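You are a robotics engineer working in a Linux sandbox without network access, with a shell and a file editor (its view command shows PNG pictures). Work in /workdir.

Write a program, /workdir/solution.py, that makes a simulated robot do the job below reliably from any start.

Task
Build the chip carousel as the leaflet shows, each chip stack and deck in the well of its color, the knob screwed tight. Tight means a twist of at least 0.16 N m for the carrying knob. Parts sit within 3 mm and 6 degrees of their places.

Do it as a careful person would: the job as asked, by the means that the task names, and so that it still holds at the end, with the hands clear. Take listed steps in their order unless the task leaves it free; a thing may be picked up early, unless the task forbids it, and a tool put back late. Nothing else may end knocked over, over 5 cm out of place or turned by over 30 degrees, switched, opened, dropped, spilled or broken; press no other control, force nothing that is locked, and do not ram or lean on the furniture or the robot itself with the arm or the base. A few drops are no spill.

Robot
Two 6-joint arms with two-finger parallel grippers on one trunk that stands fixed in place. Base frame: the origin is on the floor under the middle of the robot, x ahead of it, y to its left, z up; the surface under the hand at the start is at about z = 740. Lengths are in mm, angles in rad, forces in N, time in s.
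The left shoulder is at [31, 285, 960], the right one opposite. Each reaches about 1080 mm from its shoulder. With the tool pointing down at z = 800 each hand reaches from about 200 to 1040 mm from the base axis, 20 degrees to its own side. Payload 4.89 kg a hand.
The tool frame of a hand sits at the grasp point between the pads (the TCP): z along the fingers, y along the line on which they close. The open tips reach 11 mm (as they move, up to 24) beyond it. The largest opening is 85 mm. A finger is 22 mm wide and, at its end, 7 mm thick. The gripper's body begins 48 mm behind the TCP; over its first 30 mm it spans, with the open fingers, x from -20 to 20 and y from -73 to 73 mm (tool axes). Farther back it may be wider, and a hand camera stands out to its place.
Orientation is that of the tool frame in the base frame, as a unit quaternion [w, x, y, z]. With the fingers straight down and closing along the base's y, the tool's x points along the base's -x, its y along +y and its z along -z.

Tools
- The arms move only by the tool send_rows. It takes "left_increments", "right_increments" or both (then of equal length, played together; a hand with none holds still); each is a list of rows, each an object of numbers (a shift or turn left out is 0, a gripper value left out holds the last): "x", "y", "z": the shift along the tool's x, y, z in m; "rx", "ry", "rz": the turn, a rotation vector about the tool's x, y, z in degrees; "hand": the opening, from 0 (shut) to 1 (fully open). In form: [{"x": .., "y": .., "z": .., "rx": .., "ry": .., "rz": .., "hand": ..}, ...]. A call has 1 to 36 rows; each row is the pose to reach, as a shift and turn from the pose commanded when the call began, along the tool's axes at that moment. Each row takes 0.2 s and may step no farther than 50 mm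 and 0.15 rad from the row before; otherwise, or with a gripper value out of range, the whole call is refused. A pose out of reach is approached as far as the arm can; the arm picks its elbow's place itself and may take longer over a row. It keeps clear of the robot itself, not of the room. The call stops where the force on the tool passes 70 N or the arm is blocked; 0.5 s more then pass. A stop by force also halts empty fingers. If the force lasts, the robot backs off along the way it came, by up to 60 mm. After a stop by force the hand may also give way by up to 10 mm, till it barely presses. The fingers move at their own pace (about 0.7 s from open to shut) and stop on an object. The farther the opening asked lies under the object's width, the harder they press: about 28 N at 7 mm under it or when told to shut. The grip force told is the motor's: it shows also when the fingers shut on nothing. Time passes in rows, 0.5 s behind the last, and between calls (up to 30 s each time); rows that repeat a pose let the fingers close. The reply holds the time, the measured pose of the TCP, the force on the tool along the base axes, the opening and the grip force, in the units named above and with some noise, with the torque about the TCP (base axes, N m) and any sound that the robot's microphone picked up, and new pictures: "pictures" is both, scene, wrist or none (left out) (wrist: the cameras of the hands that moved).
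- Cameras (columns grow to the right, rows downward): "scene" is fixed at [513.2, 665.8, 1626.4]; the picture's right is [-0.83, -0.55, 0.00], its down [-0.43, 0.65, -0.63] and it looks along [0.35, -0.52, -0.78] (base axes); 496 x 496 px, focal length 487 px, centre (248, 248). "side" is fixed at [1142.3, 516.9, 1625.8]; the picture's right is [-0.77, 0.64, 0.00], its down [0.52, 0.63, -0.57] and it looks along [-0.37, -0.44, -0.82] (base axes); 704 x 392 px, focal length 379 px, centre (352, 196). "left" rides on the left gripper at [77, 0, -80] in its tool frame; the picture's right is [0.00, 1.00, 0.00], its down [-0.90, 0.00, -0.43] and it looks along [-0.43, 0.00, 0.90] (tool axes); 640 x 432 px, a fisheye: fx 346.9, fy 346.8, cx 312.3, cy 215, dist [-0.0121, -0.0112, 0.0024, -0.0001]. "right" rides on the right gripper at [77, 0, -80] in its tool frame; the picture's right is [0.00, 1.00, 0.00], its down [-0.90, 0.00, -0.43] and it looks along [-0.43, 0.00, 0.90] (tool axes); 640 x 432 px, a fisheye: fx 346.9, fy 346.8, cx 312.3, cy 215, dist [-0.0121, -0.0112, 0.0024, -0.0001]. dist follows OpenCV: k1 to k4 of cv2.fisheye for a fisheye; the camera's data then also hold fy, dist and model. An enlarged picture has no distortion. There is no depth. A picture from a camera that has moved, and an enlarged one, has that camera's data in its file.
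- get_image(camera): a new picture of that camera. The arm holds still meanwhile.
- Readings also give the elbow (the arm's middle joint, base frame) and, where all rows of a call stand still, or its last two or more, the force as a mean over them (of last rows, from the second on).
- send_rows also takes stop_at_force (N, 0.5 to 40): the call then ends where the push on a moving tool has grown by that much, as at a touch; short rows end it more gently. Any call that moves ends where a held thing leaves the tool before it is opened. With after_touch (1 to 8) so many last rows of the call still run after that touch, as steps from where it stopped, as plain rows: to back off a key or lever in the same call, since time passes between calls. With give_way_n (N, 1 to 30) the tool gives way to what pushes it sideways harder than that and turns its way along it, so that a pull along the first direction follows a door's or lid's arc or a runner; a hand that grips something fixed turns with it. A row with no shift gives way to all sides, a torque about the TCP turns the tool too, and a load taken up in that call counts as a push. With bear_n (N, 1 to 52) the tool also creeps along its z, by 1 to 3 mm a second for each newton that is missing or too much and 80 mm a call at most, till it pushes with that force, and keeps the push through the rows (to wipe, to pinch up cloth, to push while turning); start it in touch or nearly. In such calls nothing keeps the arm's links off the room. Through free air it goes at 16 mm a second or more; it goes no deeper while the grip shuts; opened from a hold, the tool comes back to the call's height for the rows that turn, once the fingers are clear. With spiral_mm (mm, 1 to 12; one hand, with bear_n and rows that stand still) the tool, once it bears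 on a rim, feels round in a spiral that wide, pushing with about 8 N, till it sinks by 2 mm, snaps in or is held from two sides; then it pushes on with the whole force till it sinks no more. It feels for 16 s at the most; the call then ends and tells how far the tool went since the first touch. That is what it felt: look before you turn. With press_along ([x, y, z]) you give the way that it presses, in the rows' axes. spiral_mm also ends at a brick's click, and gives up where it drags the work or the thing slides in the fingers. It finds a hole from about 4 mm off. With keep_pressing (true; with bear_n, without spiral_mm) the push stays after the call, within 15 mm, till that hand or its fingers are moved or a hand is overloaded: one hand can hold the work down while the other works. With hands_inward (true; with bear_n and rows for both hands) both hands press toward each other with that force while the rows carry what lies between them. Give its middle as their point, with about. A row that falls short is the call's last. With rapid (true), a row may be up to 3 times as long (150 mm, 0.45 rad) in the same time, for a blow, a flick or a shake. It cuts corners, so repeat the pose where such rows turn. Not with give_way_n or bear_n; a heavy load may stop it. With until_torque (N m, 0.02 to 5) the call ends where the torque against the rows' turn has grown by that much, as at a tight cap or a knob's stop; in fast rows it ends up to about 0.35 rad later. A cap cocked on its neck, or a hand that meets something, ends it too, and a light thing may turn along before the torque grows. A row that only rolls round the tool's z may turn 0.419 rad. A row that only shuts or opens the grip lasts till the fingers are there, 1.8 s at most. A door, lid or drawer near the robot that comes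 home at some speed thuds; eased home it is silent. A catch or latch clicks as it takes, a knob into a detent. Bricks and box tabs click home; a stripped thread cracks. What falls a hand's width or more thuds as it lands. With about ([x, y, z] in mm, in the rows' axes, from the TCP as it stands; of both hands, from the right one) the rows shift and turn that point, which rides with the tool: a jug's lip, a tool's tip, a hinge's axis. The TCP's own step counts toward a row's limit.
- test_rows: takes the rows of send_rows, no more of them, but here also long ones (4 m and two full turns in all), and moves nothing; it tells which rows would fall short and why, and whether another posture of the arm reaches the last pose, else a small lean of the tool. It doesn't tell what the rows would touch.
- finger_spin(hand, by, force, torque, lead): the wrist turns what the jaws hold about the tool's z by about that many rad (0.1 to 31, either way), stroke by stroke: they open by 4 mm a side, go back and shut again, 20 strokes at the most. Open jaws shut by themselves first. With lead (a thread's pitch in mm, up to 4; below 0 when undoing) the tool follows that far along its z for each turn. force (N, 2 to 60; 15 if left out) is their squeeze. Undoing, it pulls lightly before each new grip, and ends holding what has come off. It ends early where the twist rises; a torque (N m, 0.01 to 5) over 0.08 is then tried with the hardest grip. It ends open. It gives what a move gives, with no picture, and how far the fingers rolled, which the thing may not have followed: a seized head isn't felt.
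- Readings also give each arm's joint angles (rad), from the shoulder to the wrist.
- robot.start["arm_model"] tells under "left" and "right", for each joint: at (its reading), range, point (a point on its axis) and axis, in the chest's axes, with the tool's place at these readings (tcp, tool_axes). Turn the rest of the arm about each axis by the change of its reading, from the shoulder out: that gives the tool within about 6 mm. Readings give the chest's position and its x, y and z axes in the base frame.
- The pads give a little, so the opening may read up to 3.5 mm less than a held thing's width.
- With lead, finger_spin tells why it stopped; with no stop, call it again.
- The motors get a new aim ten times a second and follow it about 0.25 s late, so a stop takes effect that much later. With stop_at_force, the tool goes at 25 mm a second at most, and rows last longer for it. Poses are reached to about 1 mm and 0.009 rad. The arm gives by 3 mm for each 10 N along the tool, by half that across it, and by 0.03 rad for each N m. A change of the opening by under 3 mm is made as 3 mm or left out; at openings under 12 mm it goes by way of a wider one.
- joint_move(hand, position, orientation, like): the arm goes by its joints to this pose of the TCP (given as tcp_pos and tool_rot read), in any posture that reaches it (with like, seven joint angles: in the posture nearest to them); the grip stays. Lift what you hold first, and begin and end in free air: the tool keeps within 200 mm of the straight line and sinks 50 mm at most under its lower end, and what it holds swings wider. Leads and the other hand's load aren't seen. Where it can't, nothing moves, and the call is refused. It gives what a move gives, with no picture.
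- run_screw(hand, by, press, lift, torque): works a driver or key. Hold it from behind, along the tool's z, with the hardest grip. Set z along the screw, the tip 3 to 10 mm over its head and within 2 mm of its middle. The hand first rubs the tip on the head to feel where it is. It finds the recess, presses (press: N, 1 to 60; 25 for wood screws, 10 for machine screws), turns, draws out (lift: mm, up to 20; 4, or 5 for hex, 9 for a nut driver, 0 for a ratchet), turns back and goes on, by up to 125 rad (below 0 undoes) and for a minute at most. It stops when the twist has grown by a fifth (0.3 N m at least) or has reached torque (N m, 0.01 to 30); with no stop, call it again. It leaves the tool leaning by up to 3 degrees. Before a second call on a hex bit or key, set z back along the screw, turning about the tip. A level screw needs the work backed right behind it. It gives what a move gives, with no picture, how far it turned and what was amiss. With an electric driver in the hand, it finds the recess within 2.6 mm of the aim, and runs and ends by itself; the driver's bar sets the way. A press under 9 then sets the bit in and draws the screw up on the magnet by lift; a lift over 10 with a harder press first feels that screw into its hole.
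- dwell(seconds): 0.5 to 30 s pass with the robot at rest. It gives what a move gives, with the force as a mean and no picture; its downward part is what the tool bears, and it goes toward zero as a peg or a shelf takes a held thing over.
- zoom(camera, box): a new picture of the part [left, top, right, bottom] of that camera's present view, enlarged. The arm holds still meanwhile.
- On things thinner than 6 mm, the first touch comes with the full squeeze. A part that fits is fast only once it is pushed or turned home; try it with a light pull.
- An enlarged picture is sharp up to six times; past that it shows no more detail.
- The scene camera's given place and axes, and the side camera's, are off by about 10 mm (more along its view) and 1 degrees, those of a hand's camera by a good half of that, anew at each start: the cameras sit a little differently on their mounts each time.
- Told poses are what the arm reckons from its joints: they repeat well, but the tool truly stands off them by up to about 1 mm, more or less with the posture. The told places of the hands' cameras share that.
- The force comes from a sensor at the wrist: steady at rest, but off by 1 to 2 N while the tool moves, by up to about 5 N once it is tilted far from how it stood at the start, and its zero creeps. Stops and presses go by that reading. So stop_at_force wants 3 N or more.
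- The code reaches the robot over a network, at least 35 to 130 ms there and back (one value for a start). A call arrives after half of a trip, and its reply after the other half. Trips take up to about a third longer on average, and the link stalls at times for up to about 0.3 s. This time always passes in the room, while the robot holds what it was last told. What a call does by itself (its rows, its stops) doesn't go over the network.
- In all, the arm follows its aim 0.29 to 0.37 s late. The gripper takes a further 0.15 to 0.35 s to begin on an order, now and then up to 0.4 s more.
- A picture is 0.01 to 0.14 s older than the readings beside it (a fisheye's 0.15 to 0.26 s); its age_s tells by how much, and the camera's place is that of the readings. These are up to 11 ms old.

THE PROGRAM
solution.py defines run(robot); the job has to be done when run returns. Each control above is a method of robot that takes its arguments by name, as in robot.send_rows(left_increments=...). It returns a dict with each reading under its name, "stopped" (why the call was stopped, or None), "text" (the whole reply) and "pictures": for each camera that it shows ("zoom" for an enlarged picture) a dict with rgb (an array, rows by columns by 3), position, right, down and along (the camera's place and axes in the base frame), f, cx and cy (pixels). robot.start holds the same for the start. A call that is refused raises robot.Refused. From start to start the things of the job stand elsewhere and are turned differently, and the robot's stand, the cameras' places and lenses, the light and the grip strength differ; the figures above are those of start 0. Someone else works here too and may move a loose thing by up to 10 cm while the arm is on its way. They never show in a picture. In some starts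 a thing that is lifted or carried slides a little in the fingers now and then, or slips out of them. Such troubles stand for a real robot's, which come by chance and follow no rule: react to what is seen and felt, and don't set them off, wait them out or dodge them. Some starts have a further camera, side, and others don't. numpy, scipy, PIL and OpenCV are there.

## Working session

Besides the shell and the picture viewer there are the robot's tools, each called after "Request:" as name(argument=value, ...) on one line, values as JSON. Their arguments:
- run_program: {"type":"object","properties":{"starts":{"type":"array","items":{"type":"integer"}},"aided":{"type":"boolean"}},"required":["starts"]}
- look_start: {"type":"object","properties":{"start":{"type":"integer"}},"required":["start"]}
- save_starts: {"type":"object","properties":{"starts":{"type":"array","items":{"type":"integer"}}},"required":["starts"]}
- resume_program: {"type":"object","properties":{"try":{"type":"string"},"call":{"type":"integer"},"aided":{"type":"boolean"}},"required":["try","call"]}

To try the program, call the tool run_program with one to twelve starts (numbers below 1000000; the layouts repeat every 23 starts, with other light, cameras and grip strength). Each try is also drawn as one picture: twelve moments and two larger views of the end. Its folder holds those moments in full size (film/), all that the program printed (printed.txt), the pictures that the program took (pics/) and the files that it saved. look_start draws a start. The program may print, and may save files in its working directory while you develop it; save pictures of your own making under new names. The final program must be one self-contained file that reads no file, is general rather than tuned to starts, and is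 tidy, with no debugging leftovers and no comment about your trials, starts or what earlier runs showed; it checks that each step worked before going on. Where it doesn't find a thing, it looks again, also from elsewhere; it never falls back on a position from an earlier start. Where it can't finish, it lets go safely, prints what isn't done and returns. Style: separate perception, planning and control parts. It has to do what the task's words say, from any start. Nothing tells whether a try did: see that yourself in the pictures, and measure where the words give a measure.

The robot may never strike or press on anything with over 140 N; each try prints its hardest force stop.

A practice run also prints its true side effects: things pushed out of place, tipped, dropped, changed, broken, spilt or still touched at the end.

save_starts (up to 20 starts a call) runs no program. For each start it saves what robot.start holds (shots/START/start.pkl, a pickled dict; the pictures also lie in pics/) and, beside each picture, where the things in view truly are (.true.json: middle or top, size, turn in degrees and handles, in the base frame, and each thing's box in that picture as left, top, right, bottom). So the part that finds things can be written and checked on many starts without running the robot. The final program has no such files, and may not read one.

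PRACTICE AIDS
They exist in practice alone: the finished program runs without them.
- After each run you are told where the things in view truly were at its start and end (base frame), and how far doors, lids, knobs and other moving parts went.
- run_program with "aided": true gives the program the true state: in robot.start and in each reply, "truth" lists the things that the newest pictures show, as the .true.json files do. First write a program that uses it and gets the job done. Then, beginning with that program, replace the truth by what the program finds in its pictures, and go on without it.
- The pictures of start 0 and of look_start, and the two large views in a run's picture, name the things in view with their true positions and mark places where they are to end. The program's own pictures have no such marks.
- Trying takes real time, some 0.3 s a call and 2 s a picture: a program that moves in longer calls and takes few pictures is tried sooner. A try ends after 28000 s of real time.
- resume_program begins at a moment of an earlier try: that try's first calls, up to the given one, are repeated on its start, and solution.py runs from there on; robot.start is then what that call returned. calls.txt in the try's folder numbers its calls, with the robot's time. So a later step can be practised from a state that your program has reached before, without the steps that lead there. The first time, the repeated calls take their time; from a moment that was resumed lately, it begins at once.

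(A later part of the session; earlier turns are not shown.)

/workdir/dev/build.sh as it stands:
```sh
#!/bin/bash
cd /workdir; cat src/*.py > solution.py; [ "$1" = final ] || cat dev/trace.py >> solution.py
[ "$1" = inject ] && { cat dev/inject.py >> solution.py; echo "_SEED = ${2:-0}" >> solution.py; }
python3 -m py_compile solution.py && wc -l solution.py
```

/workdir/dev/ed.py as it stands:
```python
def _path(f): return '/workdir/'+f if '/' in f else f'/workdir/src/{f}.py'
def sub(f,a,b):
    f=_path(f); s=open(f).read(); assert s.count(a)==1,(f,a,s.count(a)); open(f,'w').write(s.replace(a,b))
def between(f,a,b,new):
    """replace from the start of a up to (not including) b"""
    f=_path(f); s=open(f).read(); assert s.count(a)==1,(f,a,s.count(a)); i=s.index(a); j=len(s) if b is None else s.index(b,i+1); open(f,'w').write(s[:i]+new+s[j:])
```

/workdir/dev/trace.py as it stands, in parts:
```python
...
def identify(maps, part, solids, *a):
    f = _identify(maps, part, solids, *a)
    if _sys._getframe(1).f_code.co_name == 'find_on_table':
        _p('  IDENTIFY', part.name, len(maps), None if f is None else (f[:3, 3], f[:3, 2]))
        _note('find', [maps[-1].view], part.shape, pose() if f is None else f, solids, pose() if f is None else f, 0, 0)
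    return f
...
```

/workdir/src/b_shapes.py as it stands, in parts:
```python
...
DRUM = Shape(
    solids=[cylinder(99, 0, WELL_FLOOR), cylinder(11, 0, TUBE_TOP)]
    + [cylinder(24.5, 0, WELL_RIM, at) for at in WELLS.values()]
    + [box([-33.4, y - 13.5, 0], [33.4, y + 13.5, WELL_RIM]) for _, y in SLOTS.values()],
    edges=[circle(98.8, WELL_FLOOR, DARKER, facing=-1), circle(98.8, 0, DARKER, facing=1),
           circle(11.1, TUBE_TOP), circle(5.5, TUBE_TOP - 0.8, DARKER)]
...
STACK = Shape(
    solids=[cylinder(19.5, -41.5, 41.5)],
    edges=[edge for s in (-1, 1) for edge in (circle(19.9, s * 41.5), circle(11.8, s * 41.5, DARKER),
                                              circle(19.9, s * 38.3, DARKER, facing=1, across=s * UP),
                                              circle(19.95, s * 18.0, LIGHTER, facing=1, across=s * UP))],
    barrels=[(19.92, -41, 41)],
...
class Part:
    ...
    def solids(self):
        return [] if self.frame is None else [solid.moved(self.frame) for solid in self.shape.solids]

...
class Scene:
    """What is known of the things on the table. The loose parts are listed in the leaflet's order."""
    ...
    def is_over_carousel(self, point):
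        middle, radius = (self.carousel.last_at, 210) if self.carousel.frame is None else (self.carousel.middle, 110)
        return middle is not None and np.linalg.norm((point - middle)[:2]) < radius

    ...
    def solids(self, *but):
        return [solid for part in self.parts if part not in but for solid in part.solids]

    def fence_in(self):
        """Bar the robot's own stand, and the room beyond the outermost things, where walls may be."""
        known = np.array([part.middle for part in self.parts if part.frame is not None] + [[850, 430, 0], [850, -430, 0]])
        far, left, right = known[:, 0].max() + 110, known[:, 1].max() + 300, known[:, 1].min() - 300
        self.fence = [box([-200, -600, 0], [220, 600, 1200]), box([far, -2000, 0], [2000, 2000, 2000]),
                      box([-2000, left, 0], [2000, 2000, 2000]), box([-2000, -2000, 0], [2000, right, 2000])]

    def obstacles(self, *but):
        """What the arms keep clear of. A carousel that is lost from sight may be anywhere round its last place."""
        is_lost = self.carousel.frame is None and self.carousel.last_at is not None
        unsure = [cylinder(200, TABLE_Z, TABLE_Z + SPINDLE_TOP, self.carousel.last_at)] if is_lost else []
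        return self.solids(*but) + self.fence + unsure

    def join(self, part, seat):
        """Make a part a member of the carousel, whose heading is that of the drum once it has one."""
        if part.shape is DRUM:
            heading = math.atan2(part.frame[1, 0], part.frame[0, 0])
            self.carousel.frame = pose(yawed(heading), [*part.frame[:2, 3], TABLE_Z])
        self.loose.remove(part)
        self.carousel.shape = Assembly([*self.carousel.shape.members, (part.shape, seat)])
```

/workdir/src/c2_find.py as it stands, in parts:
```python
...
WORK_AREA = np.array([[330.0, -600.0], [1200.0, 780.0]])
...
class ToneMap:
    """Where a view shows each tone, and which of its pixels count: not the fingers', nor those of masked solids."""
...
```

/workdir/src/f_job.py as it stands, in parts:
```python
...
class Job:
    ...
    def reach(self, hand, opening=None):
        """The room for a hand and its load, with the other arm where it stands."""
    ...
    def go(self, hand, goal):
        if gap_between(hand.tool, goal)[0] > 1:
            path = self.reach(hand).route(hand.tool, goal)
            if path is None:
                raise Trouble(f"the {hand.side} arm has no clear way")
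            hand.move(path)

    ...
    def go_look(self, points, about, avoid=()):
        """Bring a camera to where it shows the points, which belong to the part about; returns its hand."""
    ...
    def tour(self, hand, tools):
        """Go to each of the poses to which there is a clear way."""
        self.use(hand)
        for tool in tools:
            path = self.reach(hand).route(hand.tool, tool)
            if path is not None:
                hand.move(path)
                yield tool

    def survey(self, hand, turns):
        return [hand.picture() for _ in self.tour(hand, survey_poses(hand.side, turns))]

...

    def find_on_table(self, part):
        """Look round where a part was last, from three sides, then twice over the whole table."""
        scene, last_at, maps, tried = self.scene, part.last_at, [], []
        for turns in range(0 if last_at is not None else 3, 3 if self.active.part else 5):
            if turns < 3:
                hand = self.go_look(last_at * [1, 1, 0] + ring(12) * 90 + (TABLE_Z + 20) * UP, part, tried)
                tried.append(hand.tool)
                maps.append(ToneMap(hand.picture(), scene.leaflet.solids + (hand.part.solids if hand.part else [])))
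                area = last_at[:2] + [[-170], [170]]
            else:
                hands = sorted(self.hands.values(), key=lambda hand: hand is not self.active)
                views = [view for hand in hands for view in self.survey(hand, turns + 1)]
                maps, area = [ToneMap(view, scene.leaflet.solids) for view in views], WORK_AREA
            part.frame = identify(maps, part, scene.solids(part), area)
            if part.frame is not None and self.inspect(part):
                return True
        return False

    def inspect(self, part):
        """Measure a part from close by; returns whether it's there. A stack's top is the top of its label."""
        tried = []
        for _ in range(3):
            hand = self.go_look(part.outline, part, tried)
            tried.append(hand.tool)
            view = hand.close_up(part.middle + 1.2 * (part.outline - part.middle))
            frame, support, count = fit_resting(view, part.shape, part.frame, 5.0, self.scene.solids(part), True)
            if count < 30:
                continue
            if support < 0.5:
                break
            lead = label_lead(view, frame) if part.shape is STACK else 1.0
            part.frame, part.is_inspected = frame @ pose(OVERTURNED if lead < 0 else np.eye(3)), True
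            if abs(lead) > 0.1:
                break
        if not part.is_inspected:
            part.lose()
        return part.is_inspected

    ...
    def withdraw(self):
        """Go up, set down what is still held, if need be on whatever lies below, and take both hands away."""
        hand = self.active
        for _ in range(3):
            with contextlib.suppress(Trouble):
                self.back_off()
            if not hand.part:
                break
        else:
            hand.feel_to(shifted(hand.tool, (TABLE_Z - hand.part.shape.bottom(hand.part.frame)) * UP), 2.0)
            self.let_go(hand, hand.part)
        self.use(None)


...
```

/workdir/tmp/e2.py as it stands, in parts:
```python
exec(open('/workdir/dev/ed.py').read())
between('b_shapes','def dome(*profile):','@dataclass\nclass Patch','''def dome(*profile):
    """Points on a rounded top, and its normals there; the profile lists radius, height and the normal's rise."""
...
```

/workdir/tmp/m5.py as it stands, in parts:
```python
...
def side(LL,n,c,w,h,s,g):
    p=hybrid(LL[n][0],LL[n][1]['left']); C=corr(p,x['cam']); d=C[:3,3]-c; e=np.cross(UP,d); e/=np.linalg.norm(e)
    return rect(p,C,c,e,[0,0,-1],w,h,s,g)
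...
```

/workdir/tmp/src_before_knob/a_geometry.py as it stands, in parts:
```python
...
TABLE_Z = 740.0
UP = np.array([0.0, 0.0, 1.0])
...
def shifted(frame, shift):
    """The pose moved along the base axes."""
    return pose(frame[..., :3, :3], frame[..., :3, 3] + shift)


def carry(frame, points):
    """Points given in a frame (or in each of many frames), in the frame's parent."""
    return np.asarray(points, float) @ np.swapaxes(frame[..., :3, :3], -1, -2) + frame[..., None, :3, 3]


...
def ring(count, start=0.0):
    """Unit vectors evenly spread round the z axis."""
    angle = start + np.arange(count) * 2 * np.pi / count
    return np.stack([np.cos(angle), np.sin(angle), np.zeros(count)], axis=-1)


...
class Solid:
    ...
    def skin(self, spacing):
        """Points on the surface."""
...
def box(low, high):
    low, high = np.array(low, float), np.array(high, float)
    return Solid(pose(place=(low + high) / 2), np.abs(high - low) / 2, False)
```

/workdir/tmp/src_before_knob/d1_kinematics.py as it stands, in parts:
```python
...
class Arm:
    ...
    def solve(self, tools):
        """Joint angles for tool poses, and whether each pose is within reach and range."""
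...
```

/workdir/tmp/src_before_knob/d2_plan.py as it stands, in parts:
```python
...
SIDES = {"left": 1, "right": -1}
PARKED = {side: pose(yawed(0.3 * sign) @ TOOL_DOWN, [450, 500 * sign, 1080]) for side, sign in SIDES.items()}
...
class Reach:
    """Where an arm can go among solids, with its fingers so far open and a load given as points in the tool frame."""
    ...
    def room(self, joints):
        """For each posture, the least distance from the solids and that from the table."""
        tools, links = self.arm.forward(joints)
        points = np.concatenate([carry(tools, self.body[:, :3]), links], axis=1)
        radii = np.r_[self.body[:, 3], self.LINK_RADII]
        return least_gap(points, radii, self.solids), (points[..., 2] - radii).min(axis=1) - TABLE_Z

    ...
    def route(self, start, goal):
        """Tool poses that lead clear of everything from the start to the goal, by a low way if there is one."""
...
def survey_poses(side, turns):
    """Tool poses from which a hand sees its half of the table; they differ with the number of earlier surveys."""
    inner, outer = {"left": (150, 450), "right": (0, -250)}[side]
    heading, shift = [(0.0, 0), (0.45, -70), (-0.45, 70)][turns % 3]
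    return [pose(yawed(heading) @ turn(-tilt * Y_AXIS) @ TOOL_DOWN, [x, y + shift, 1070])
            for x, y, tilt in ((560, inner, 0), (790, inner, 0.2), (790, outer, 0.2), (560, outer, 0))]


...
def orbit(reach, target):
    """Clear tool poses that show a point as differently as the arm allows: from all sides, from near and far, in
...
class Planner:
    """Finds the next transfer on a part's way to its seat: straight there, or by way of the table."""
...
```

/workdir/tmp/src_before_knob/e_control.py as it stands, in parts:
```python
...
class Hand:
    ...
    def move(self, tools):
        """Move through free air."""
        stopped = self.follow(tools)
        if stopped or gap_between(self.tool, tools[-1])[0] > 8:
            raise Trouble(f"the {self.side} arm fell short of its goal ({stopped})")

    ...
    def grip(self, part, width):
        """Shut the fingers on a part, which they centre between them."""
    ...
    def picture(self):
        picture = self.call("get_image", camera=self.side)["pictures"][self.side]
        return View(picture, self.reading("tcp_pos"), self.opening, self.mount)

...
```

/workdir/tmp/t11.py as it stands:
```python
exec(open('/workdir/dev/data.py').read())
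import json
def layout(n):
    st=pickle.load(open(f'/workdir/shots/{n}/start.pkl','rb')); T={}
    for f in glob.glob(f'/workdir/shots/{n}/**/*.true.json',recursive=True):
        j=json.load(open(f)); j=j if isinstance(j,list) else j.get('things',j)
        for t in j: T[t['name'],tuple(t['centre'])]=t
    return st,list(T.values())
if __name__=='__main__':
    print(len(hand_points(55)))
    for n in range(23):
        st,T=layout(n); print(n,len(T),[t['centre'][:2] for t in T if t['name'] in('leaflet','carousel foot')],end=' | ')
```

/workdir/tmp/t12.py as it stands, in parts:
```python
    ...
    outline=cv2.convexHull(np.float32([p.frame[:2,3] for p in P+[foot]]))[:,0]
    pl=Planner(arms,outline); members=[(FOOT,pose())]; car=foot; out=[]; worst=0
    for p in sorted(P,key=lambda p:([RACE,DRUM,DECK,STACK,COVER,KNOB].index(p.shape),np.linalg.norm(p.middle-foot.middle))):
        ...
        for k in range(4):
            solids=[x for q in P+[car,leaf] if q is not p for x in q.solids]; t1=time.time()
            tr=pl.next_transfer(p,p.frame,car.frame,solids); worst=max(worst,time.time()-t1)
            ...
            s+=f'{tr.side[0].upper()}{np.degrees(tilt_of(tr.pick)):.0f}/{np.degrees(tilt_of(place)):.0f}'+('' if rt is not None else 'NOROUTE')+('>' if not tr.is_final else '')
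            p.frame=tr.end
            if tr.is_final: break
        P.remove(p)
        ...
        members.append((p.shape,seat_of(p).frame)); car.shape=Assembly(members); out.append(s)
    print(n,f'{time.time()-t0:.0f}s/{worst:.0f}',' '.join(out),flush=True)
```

```bash
cd /workdir; cat > tmp/e3.py <<'EOF'
exec(open('/workdir/dev/ed.py').read())
sub('f_job','''            path = self.reach(hand).route(hand.tool, tool)
            if path is not None:
                hand.move(path)
                yield tool
''','''            with contextlib.suppress(Trouble):
                self.go(hand, tool)
                yield tool
''')
between('f_job','    def find_on_table(self, part):','    def inspect(self, part):','''    def find_on_table(self, part):
        """Look round where a part was last, from three sides, then twice over the whole table."""
        scene, last_at, maps, tried = self.scene, part.last_at, [], []

        def is_found(maps, area):
            part.frame = identify(maps, part, scene.solids(part), area)
            return part.frame is not None and self.inspect(part)

        for _ in range(3 if last_at is not None else 0):
            around = ring(12) * (150 if part is not scene.carousel and scene.is_over_carousel(last_at) else 90)
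            with contextlib.suppress(Trouble):
                hand = self.go_look(last_at * [1, 1, 0] + around + (TABLE_Z + 20) * UP, part, tried)
                tried.append(hand.tool)
                maps.append(ToneMap(hand.picture(), scene.leaflet.solids + (hand.part.solids if hand.part else [])))
                if is_found(maps, last_at[:2] + [[-190], [190]]):
                    return True
        for turns in () if self.active.part else (1, 2):
            hands = sorted(self.hands.values(), key=lambda hand: hand is not self.active)
            views = [view for hand in hands for view in self.survey(hand, turns)]
            if views and is_found([ToneMap(view, scene.leaflet.solids) for view in views], WORK_AREA):
                return True
        return False

''')
EOF
python3 tmp/e3.py
sed -i "s/== 'find_on_table'/== 'is_found'/" dev/trace.py
python3 - <<'EOF'
s=open('/workdir/tmp/t12.py').read()
s=s.replace(s[s.index('LF='):s.index('\nrng=')],'LF={}')
s=s.replace("    pl=Planner(arms,outline);","""    sc=Scene(); sc.leaflet=leaf; sc.carousel=foot; sc.loose=P; sc.fence_in(); F=sc.fence; chk=''
    for arm in arms:
        R=Reach(arm,sc.obstacles(),85); now=PARKED[arm.side]
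        chk+=f' {arm.side[0]}park{np.minimum(*R.room(arm.solve(now[None])[0]))[0]:.0f} sv'
        for turns in range(3):
            chk+=str(sum(R.route(now,t) is not None for t in survey_poses(arm.side,turns)))
        handy=arm.base+[560,-150*SIDES[arm.side],-200]
        tg=sorted([p for p in P if p.shape in(DRUM,STACK)],key=lambda p:np.linalg.norm(p.middle-handy)-150*(p.shape is DRUM))[0]
        o=orbit(R,tg.middle); chk+=f' orb{sum(R.route(a,b) is not None for a,b in zip([now]+o,o))}'
    pl=Planner(arms,outline);""")
s=s.replace("for x in q.solids]; t1","for x in q.solids]+F; t1").replace("' '.join(out),flush","chk,' '.join(out),flush")
open('/workdir/tmp/t12.py','w').write(s)
EOF
(python3 tmp/t12.py $(seq 0 11) > tmp/o1 2>&1 &  python3 tmp/t12.py $(seq 12 22) > tmp/o2 2>&1; wait); cat tmp/o1 tmp/o2
```

```text
0 21s/6  lpark30 sv444 orb10 rpark30 sv443 orb10 ra:L40/40 dr:L0/0 de:L20/20>L0/0 de:R10/10 st:L0/0>L45/45>L0/0 st:L40/50>L0/0 st:L40/50>L0/0 st:L45/45>L0/0 st:R37/55>L10/10 st:R40/50>L10/10 co:L0/0 kn:L30/30>L0/0
1 15s/2  lpark30 sv444 orb10 rpark30 sv443 orb10 ra:L40/40NOROUTE dr:L0/0 de:L0/0 de:L10/10 st:L45/45>L0/0 st:L40/50>L0/0 st:R35/55>L10/10 st:R40/50>L0/0 st:L45/45>L0/0 st:R45/45>L0/0 co:L0/0 kn:L0/0
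2 24s/2  lpark30 sv444 orb10 rpark30 sv443 orb10 ra:L40/40 dr:L20/20 de:L0/0 de:R0/0 st:L40/50>L0/0 st:R45/45NOROUTE>L0/0 st:L30/60>L0/0 st:L40/50>L0/0 st:L30/60>L0/0 st:R45/45NOROUTE>L0/0 co:L0/0 kn:L0/0
3 23s/6  lpark30 sv444 orb10 rpark30 sv443 orb10 ra:L40/40 dr:L0/0 de:L0/0 de:L0/0 st:L38/60>L0/0 st:R30/60>L0/0 st:L45/45>L0/0 st:R10/10>L45/45>L0/0 st:L40/50>L0/0 st:L30/60>L0/0 co:L0/0 kn:L0/0
4 20s/5  lpark30 sv444 orb10 rpark30 sv443 orb10 ra:L40/40 dr:L0/0 de:L0/0 de:L20/20 st:L10/10>L45/45>L0/0 st:L40/50>L0/0 st:L32/60>L0/0 st:L40/50>L0/0 st:L45/45>L0/0 st:L45/45>L0/0 co:L0/0 kn:L0/0
5 16s/2  lpark30 sv444 orb10 rpark30 sv443 orb10 ra:L40/40 dr:L0/0 de:L0/0 de:R10/10 st:R40/50>L0/0 st:L35/55NOROUTE>L0/0 st:L40/50>L0/0 st:L38/60>L0/0 st:L40/50>L0/0 st:L35/55>L0/0 co:L0/0 kn:L10/10>L0/0
6 30s/8  lpark30 sv444 orb10 rpark30 sv443 orb10 ra:L40/40NOROUTE dr:L0/0 de:L0/0 de:L0/0 st:L10/10>L45/45>L0/0 st:L30/60>L0/0 st:L45/45NOROUTE>L0/0 st:L50/40>L0/0 st:L10/10>L45/45>L0/0 st:L45/45>L0/0 co:L0/0 kn:L0/0
7 10s/1  lpark30 sv444 orb10 rpark30 sv443 orb10 ra:L40/40 dr:L0/0 de:L0/0 de:R0/0>L0/0 st:L45/45>L0/0 st:R42/55>L0/0 st:R40/50>L10/10 st:R30/60>L10/10 st:L50/40>L0/0 st:R45/45>L10/10 co:L20/20 kn:R0/0
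8 12s/1  lpark30 sv444 orb10 rpark30 sv443 orb10 ra:L40/40NOROUTE dr:L0/0 de:R0/0>L10/10 de:R20/20 st:L45/45>L0/0 st:L40/50>L0/0 st:L50/45>L20/20 st:L45/45>L0/0 st:R45/45>L0/0 st:R50/40>L0/0 co:L10/10 kn:L0/0
9 13s/1  lpark30 sv444 orb10 rpark30 sv443 orb10 ra:L40/40 dr:L0/0 de:L10/10 de:L10/10 st:L35/55>L0/0 st:L45/45>L0/0 st:R38/60>L0/0 st:R32/60>L0/0 st:R45/45>L0/0 st:R40/50>L0/0 co:L0/0 kn:L0/0
10 24s/7  lpark30 sv444 orb10 rpark30 sv443 orb10 ra:L40/40 dr:L0/0 de:L0/0 de:L0/0 st:L30/60>L0/0 st:L35/55NOROUTE>L0/0 st:L35/55>L0/0 st:L45/45>L0/0 st:R10/10>L45/45>L0/0 st:R45/45>L0/0 co:L0/0 kn:L0/0
11 12s/1  lpark30 sv444 orb10 rpark30 sv443 orb10 ra:L40/40 dr:L0/0 de:L10/10 de:L0/0 st:L32/60>L0/0 st:R37/55>L0/0 st:L40/50>L0/0 st:R40/50>L10/10 st:R40/50>L10/10 st:R40/50>L0/0 co:L10/10 kn:L10/10>L0/0
12 17s/2  lpark30 sv444 orb10 rpark30 sv443 orb10 ra:L40/40 dr:L0/0 de:L0/0 de:L20/20 st:L32/60>L0/0 st:L45/45NOROUTE>L0/0 st:R38/60>L0/0 st:L40/50>L0/0 st:L40/50>L0/0 st:R45/45>L0/0 co:L0/0 kn:L0/0
13 13s/1  lpark30 sv444 orb10 rpark30 sv443 orb10 ra:L40/40 dr:L0/0 de:L0/0 de:R0/0 st:R30/60>L20/20 st:R40/50>L10/10 st:L40/50>L10/10 st:L35/55>L0/0 st:R45/45>L0/0 st:R40/50>L20/20 co:L0/0 kn:L0/0
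14 23s/7  lpark30 sv444 orb10 rpark30 sv443 orb10 ra:L40/40NOROUTE dr:L0/0 de:L10/10 de:L0/0 st:L40/50>L0/0 st:R35/55>L0/0 st:L50/40>L0/0 st:R20/20>L50/40>L0/0 st:R40/50>L0/0 st:R32/60>L0/0 co:L0/0 kn:L0/0
15 20s/4  lpark30 sv444 orb10 rpark30 sv443 orb10 ra:L40/40 dr:L0/0 de:L0/0 de:R30/30>L0/0 st:L42/50>L0/0 st:L42/55>L0/0 st:L20/20>L45/45>L0/0 st:L50/40>L0/0 st:R46/45>L10/10 st:R40/50>L10/10 co:L10/10 kn:R0/0>L0/0
16 25s/6  lpark30 sv444 orb10 rpark30 sv443 orb10 ra:L40/40 dr:L0/0 de:L0/0 de:L0/0 st:L30/60>L0/0 st:L0/0>L45/45>L0/0 st:L40/50>L0/0 st:L40/50>L0/0 st:L45/45>L0/0 st:R45/45NOROUTE>L0/0 co:L0/0 kn:L0/0
17 17s/3  lpark30 sv444 orb10 rpark30 sv443 orb10 ra:L40/40 dr:L0/0 de:L0/0 de:R50/50>L0/0 st:L0/0>L45/45>L0/0 st:L35/55>L0/0 st:L40/50>L0/0 st:L45/45>L0/0 st:R50/40>L10/10 st:L45/45>L0/0 co:L10/10 kn:R10/10>L0/0
18 21s/6  lpark30 sv444 orb10 rpark30 sv443 orb10 ra:L40/40NOROUTE dr:L0/0 de:L0/0 de:L0/0 st:L32/60>L0/0 st:L40/50>L0/0 st:L32/60>L0/0 st:L30/30>L45/45>L0/0 st:R32/60>L0/0 st:L35/55>L0/0 co:L0/0 kn:L0/0
19 24s/5  lpark30 sv444 orb10 rpark30 sv443 orb10 ra:L40/40NOROUTE dr:L0/0 de:L10/10 de:L20/20 st:L0/0>L45/45>L0/0 st:L40/50>L0/0 st:L45/45>L0/0 st:R40/50>L0/0 st:L20/20>L45/45>L0/0 st:L40/50>L0/0 co:L0/0 kn:L0/0
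20 15s/3  lpark30 sv444 orb10 rpark30 sv443 orb10 ra:L40/40 dr:L0/0 de:L0/0 de:R10/10>L0/0 st:L32/60>L0/0 st:L30/60NOROUTE>L0/0 st:L20/20>L45/45>L0/0 st:L40/50>L10/10 st:L45/45>L0/0 st:R35/55>L0/0 co:L10/10 kn:L10/10>L0/0
21 21s/4  lpark30 sv444 orb10 rpark30 sv443 orb10 ra:L40/40NOROUTE dr:L0/0 de:L0/0 de:R0/0>L0/0 st:L30/60NOROUTE>L0/0 st:L10/10>L45/45NOROUTE>L0/0 st:L45/45NOROUTE>L0/0 st:R42/50>L20/20 st:R30/60>L0/0 st:R45/45>L0/0 co:L0/0 kn:L10/10>L0/0
22 28s/7  lpark30 sv444 orb10 rpark30 sv443 orb10 ra:L40/40 dr:L0/0 de:L0/0 de:L0/0 st:R30/60>L0/0 st:R40/50>L0/0 st:R32/60>L0/0 st:L10/10>R45/45NOROUTE>L0/0 st:R40/50>L0/0 st:R0/0>R45/45>L0/0 co:L0/0 kn:L0/0
```

```bash
cd /workdir; python3 - <<'EOF'
s=open('/workdir/tmp/t12.py').read()
s=s.replace("            p.frame=tr.end\n","""            if rt is None:
                a,b=shifted(tr.pick,tr.pick_rise*UP),shifted(place,tr.end_rise*UP); ld=carry(hold,p.shape.skin[::3])
                print('   ',p.name,a[:3,3],b[:3,3],[Reach(arm,[x for x in solids if x is not f],tr.grip.width,ld).route(a,b) is not None for f in F],Reach(arm,solids[:-4],tr.grip.width,ld).route(a,b) is not None,Reach(arm,solids,tr.grip.width,ld).room(arm.solve(np.array([a,b]))[0]),Reach(arm,F,tr.grip.width,ld).room(arm.solve(np.array([a,b]))[0])[0],[f.bounds for f in F[1:2]])
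            p.frame=tr.end\n""")
open('/workdir/tmp/t36.py','w').write(s)
EOF
(python3 tmp/t36.py 1 2 5 6 > tmp/o1 2>&1 &  python3 tmp/t36.py 8 21 22 > tmp/o2 2>&1; wait); cat tmp/o1 tmp/o2 | cut -c1-260
```

```text
    race [581.   228.   814.14] [699.21  51.55 945.14] [True, False, False, False] True (array([24.56, 25.04]), array([ 50., 181.])) [24.56 30.  ] [(array([ 1154.57, -2000.  ,     0.  ]), array([2000., 2000., 2000.]))]
1 15s/2  lpark30 sv444 orb10 rpark30 sv443 orb10 ra:L40/40NOROUTE dr:L0/0 de:L0/0 de:L10/10 st:R46/45>L10/10 st:L40/50>L0/0 st:R40/50>L10/10 st:L40/50>L0/0 st:R45/45>L0/0 st:R45/45>L0/0 co:L0/0 kn:L0/0
    stac [ 579.22 -348.4   833.9 ] [ 535.63 -249.    824.87] [True, False, False, False] True (array([30.  , 11.72]), array([66.03, 35.  ])) [30.   11.72] [(array([ 1071.57, -2000.  ,     0.  ]), array([2000., 2000., 2000.]))]
2 28s/6  lpark30 sv444 orb10 rpark30 sv443 orb10 ra:L40/40 dr:L20/20 de:L0/0 de:R0/0 st:L40/50>L0/0 st:L20/20>L45/45>L0/0 st:R40/50>L0/0 st:R40/50>L0/0 st:R30/60>L0/0 st:R45/45NOROUTE>L0/0 co:L0/0 kn:L0/0
    stac [612.46 247.12 833.9 ] [624.75 320.   822.42] [True, False, False, False] True (array([30., 30.]), array([64.15, 35.  ])) [30. 30.] [(array([ 1204.57, -2000.  ,     0.  ]), array([2000., 2000., 2000.]))]
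5 18s/2  lpark30 sv444 orb10 rpark30 sv443 orb10 ra:L40/40 dr:L0/0 de:L0/0 de:R10/10>L0/0 st:R40/50>L0/0 st:L30/60NOROUTE>L0/0 st:L40/50>L0/0 st:R40/50>L10/10 st:L40/50>L0/0 st:L35/55>L0/0 co:L0/0 kn:L10/10>L0/0
    race [545.81 147.   814.14] [699.21 151.55 945.14] [True, False, False, False] True (array([17.69, 25.04]), array([ 50., 181.])) [17.69 30.  ] [(array([ 1154.57, -2000.  ,     0.  ]), array([2000., 2000., 2000.]))]
    stac [709.94 -61.7  833.9 ] [531.61  44.85 823.29] [True, False, False, False] True (array([30.  , 27.08]), array([64.71, 35.  ])) [30.   27.08] [(array([ 1154.57, -2000.  ,     0.  ]), array([2000., 2000., 2000.]))]
6 18s/3  lpark30 sv444 orb10 rpark30 sv443 orb10 ra:L40/40NOROUTE dr:L0/0 de:L0/0 de:L0/0 st:L10/10>L45/45>L0/0 st:L35/55NOROUTE>L0/0 st:L40/50>L0/0 st:L50/40>L0/0 st:R45/45>L0/0 st:L45/45>L0/0 co:L0/0 kn:L0/0
    race [553.21 200.55 814.14] [799.21 151.55 945.14] [True, False, False, False] True (array([15.38, 25.04]), array([ 50., 181.])) [15.38 30.  ] [(array([ 1260.57, -2000.  ,     0.  ]), array([2000., 2000., 2000.]))]
8 17s/5  lpark30 sv444 orb10 rpark30 sv443 orb10 ra:L40/40NOROUTE dr:L0/0 de:R0/0>L10/10 de:R20/20 st:L45/45>L0/0 st:L40/50>L0/0 st:L54/40>L10/10 st:R40/50>L10/10 st:L45/45>L0/0 st:L45/45>L10/10 co:L10/10 kn:L0/0
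    race [590.   267.   814.14] [749.21 101.55 945.14] [True, False, False, False] True (array([24.08, 25.04]), array([ 50., 181.])) [24.08 30.  ] [(array([ 1204.57, -2000.  ,     0.  ]), array([2000., 2000., 2000.]))]
21 19s/2  lpark30 sv444 orb10 rpark30 sv443 orb10 ra:L40/40NOROUTE dr:L0/0 de:L0/0 de:R0/0>L0/0 st:L45/45>L0/0 st:L35/55>L0/0 st:L30/60>L0/0 st:R46/50>L20/20 st:R30/60>L0/0 st:R45/45>L0/0 co:L0/0 kn:L10/10>L0/0
22 24s/6  lpark30 sv444 orb10 rpark30 sv443 orb10 ra:L40/40 dr:L0/0 de:L0/0 de:L0/0 st:R40/50>L0/0 st:R40/50>L0/0 st:L35/55>L0/0 st:L40/50>L0/0 st:R40/50>L0/0 st:R0/0>R45/45>L0/0 co:L0/0 kn:L0/0
```

```bash
cd /workdir; grep -B4 "fell short" runs/01[4-9]_*/trace.txt | grep -E "send_r|!!" | cut -c1-220 | head -30
```

```text
runs/018_start24/trace.txt-  409 t771.1 r send_r n1  at[ 536.6 -219.3  767.4] w39.2 F[-0.5  1.5  1.3] T[-28. -21.  13.] 
runs/018_start24/trace.txt-  410 t773.4 r send_r n8  at[ 536.8 -219.5  833.4] w39.2 F[ 0.3  1.8 -1.1] T[-32.  -9.  19.] 
runs/018_start24/trace.txt-  411 t778.9 r send_r n24  at[ 593.9 -127.1  851.9] w39.2 F[ 1.3  0.7 55.9] T[133. -28.   0.] 
runs/018_start24/trace.txt:!! set_down the right arm fell short of its goal (None)
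runs/018_start25/trace.txt-  84 t194.4 l send_r n12  at[ 285.3 -266.3 1014.6] w20.4 F[ 7.2  4.7 -3.6] T[ 24. -58. -18.] 
runs/018_start25/trace.txt-  86 t197.9 l send_r n12  at[ 503.9  -48.8 1007.5] w20.4 F[ 0.  -0.1 -3.9] T[1. 2. 0.] 
runs/018_start25/trace.txt:!! set_in the left arm fell short of its goal (None)
```

```bash
cd /workdir; python3 - <<'EOF'
exec(open('/workdir/dev/ed.py').read())
sub('b_shapes','box([-200, -600, 0], [220, 600, 1200])','box([-200, -600, 0], [210, 600, 1040])')
EOF
(python3 tmp/t36.py $(seq 0 11) > tmp/o1 2>&1 &  python3 tmp/t36.py $(seq 12 22) > tmp/o2 2>&1; wait); cat tmp/o1 tmp/o2 | grep -E "NOROUTE|FAIL|^   " | cut -c1-260
```

```text
(no output)
```

```bash
cd /workdir; dev/build.sh
```

```text
2055 solution.py
```

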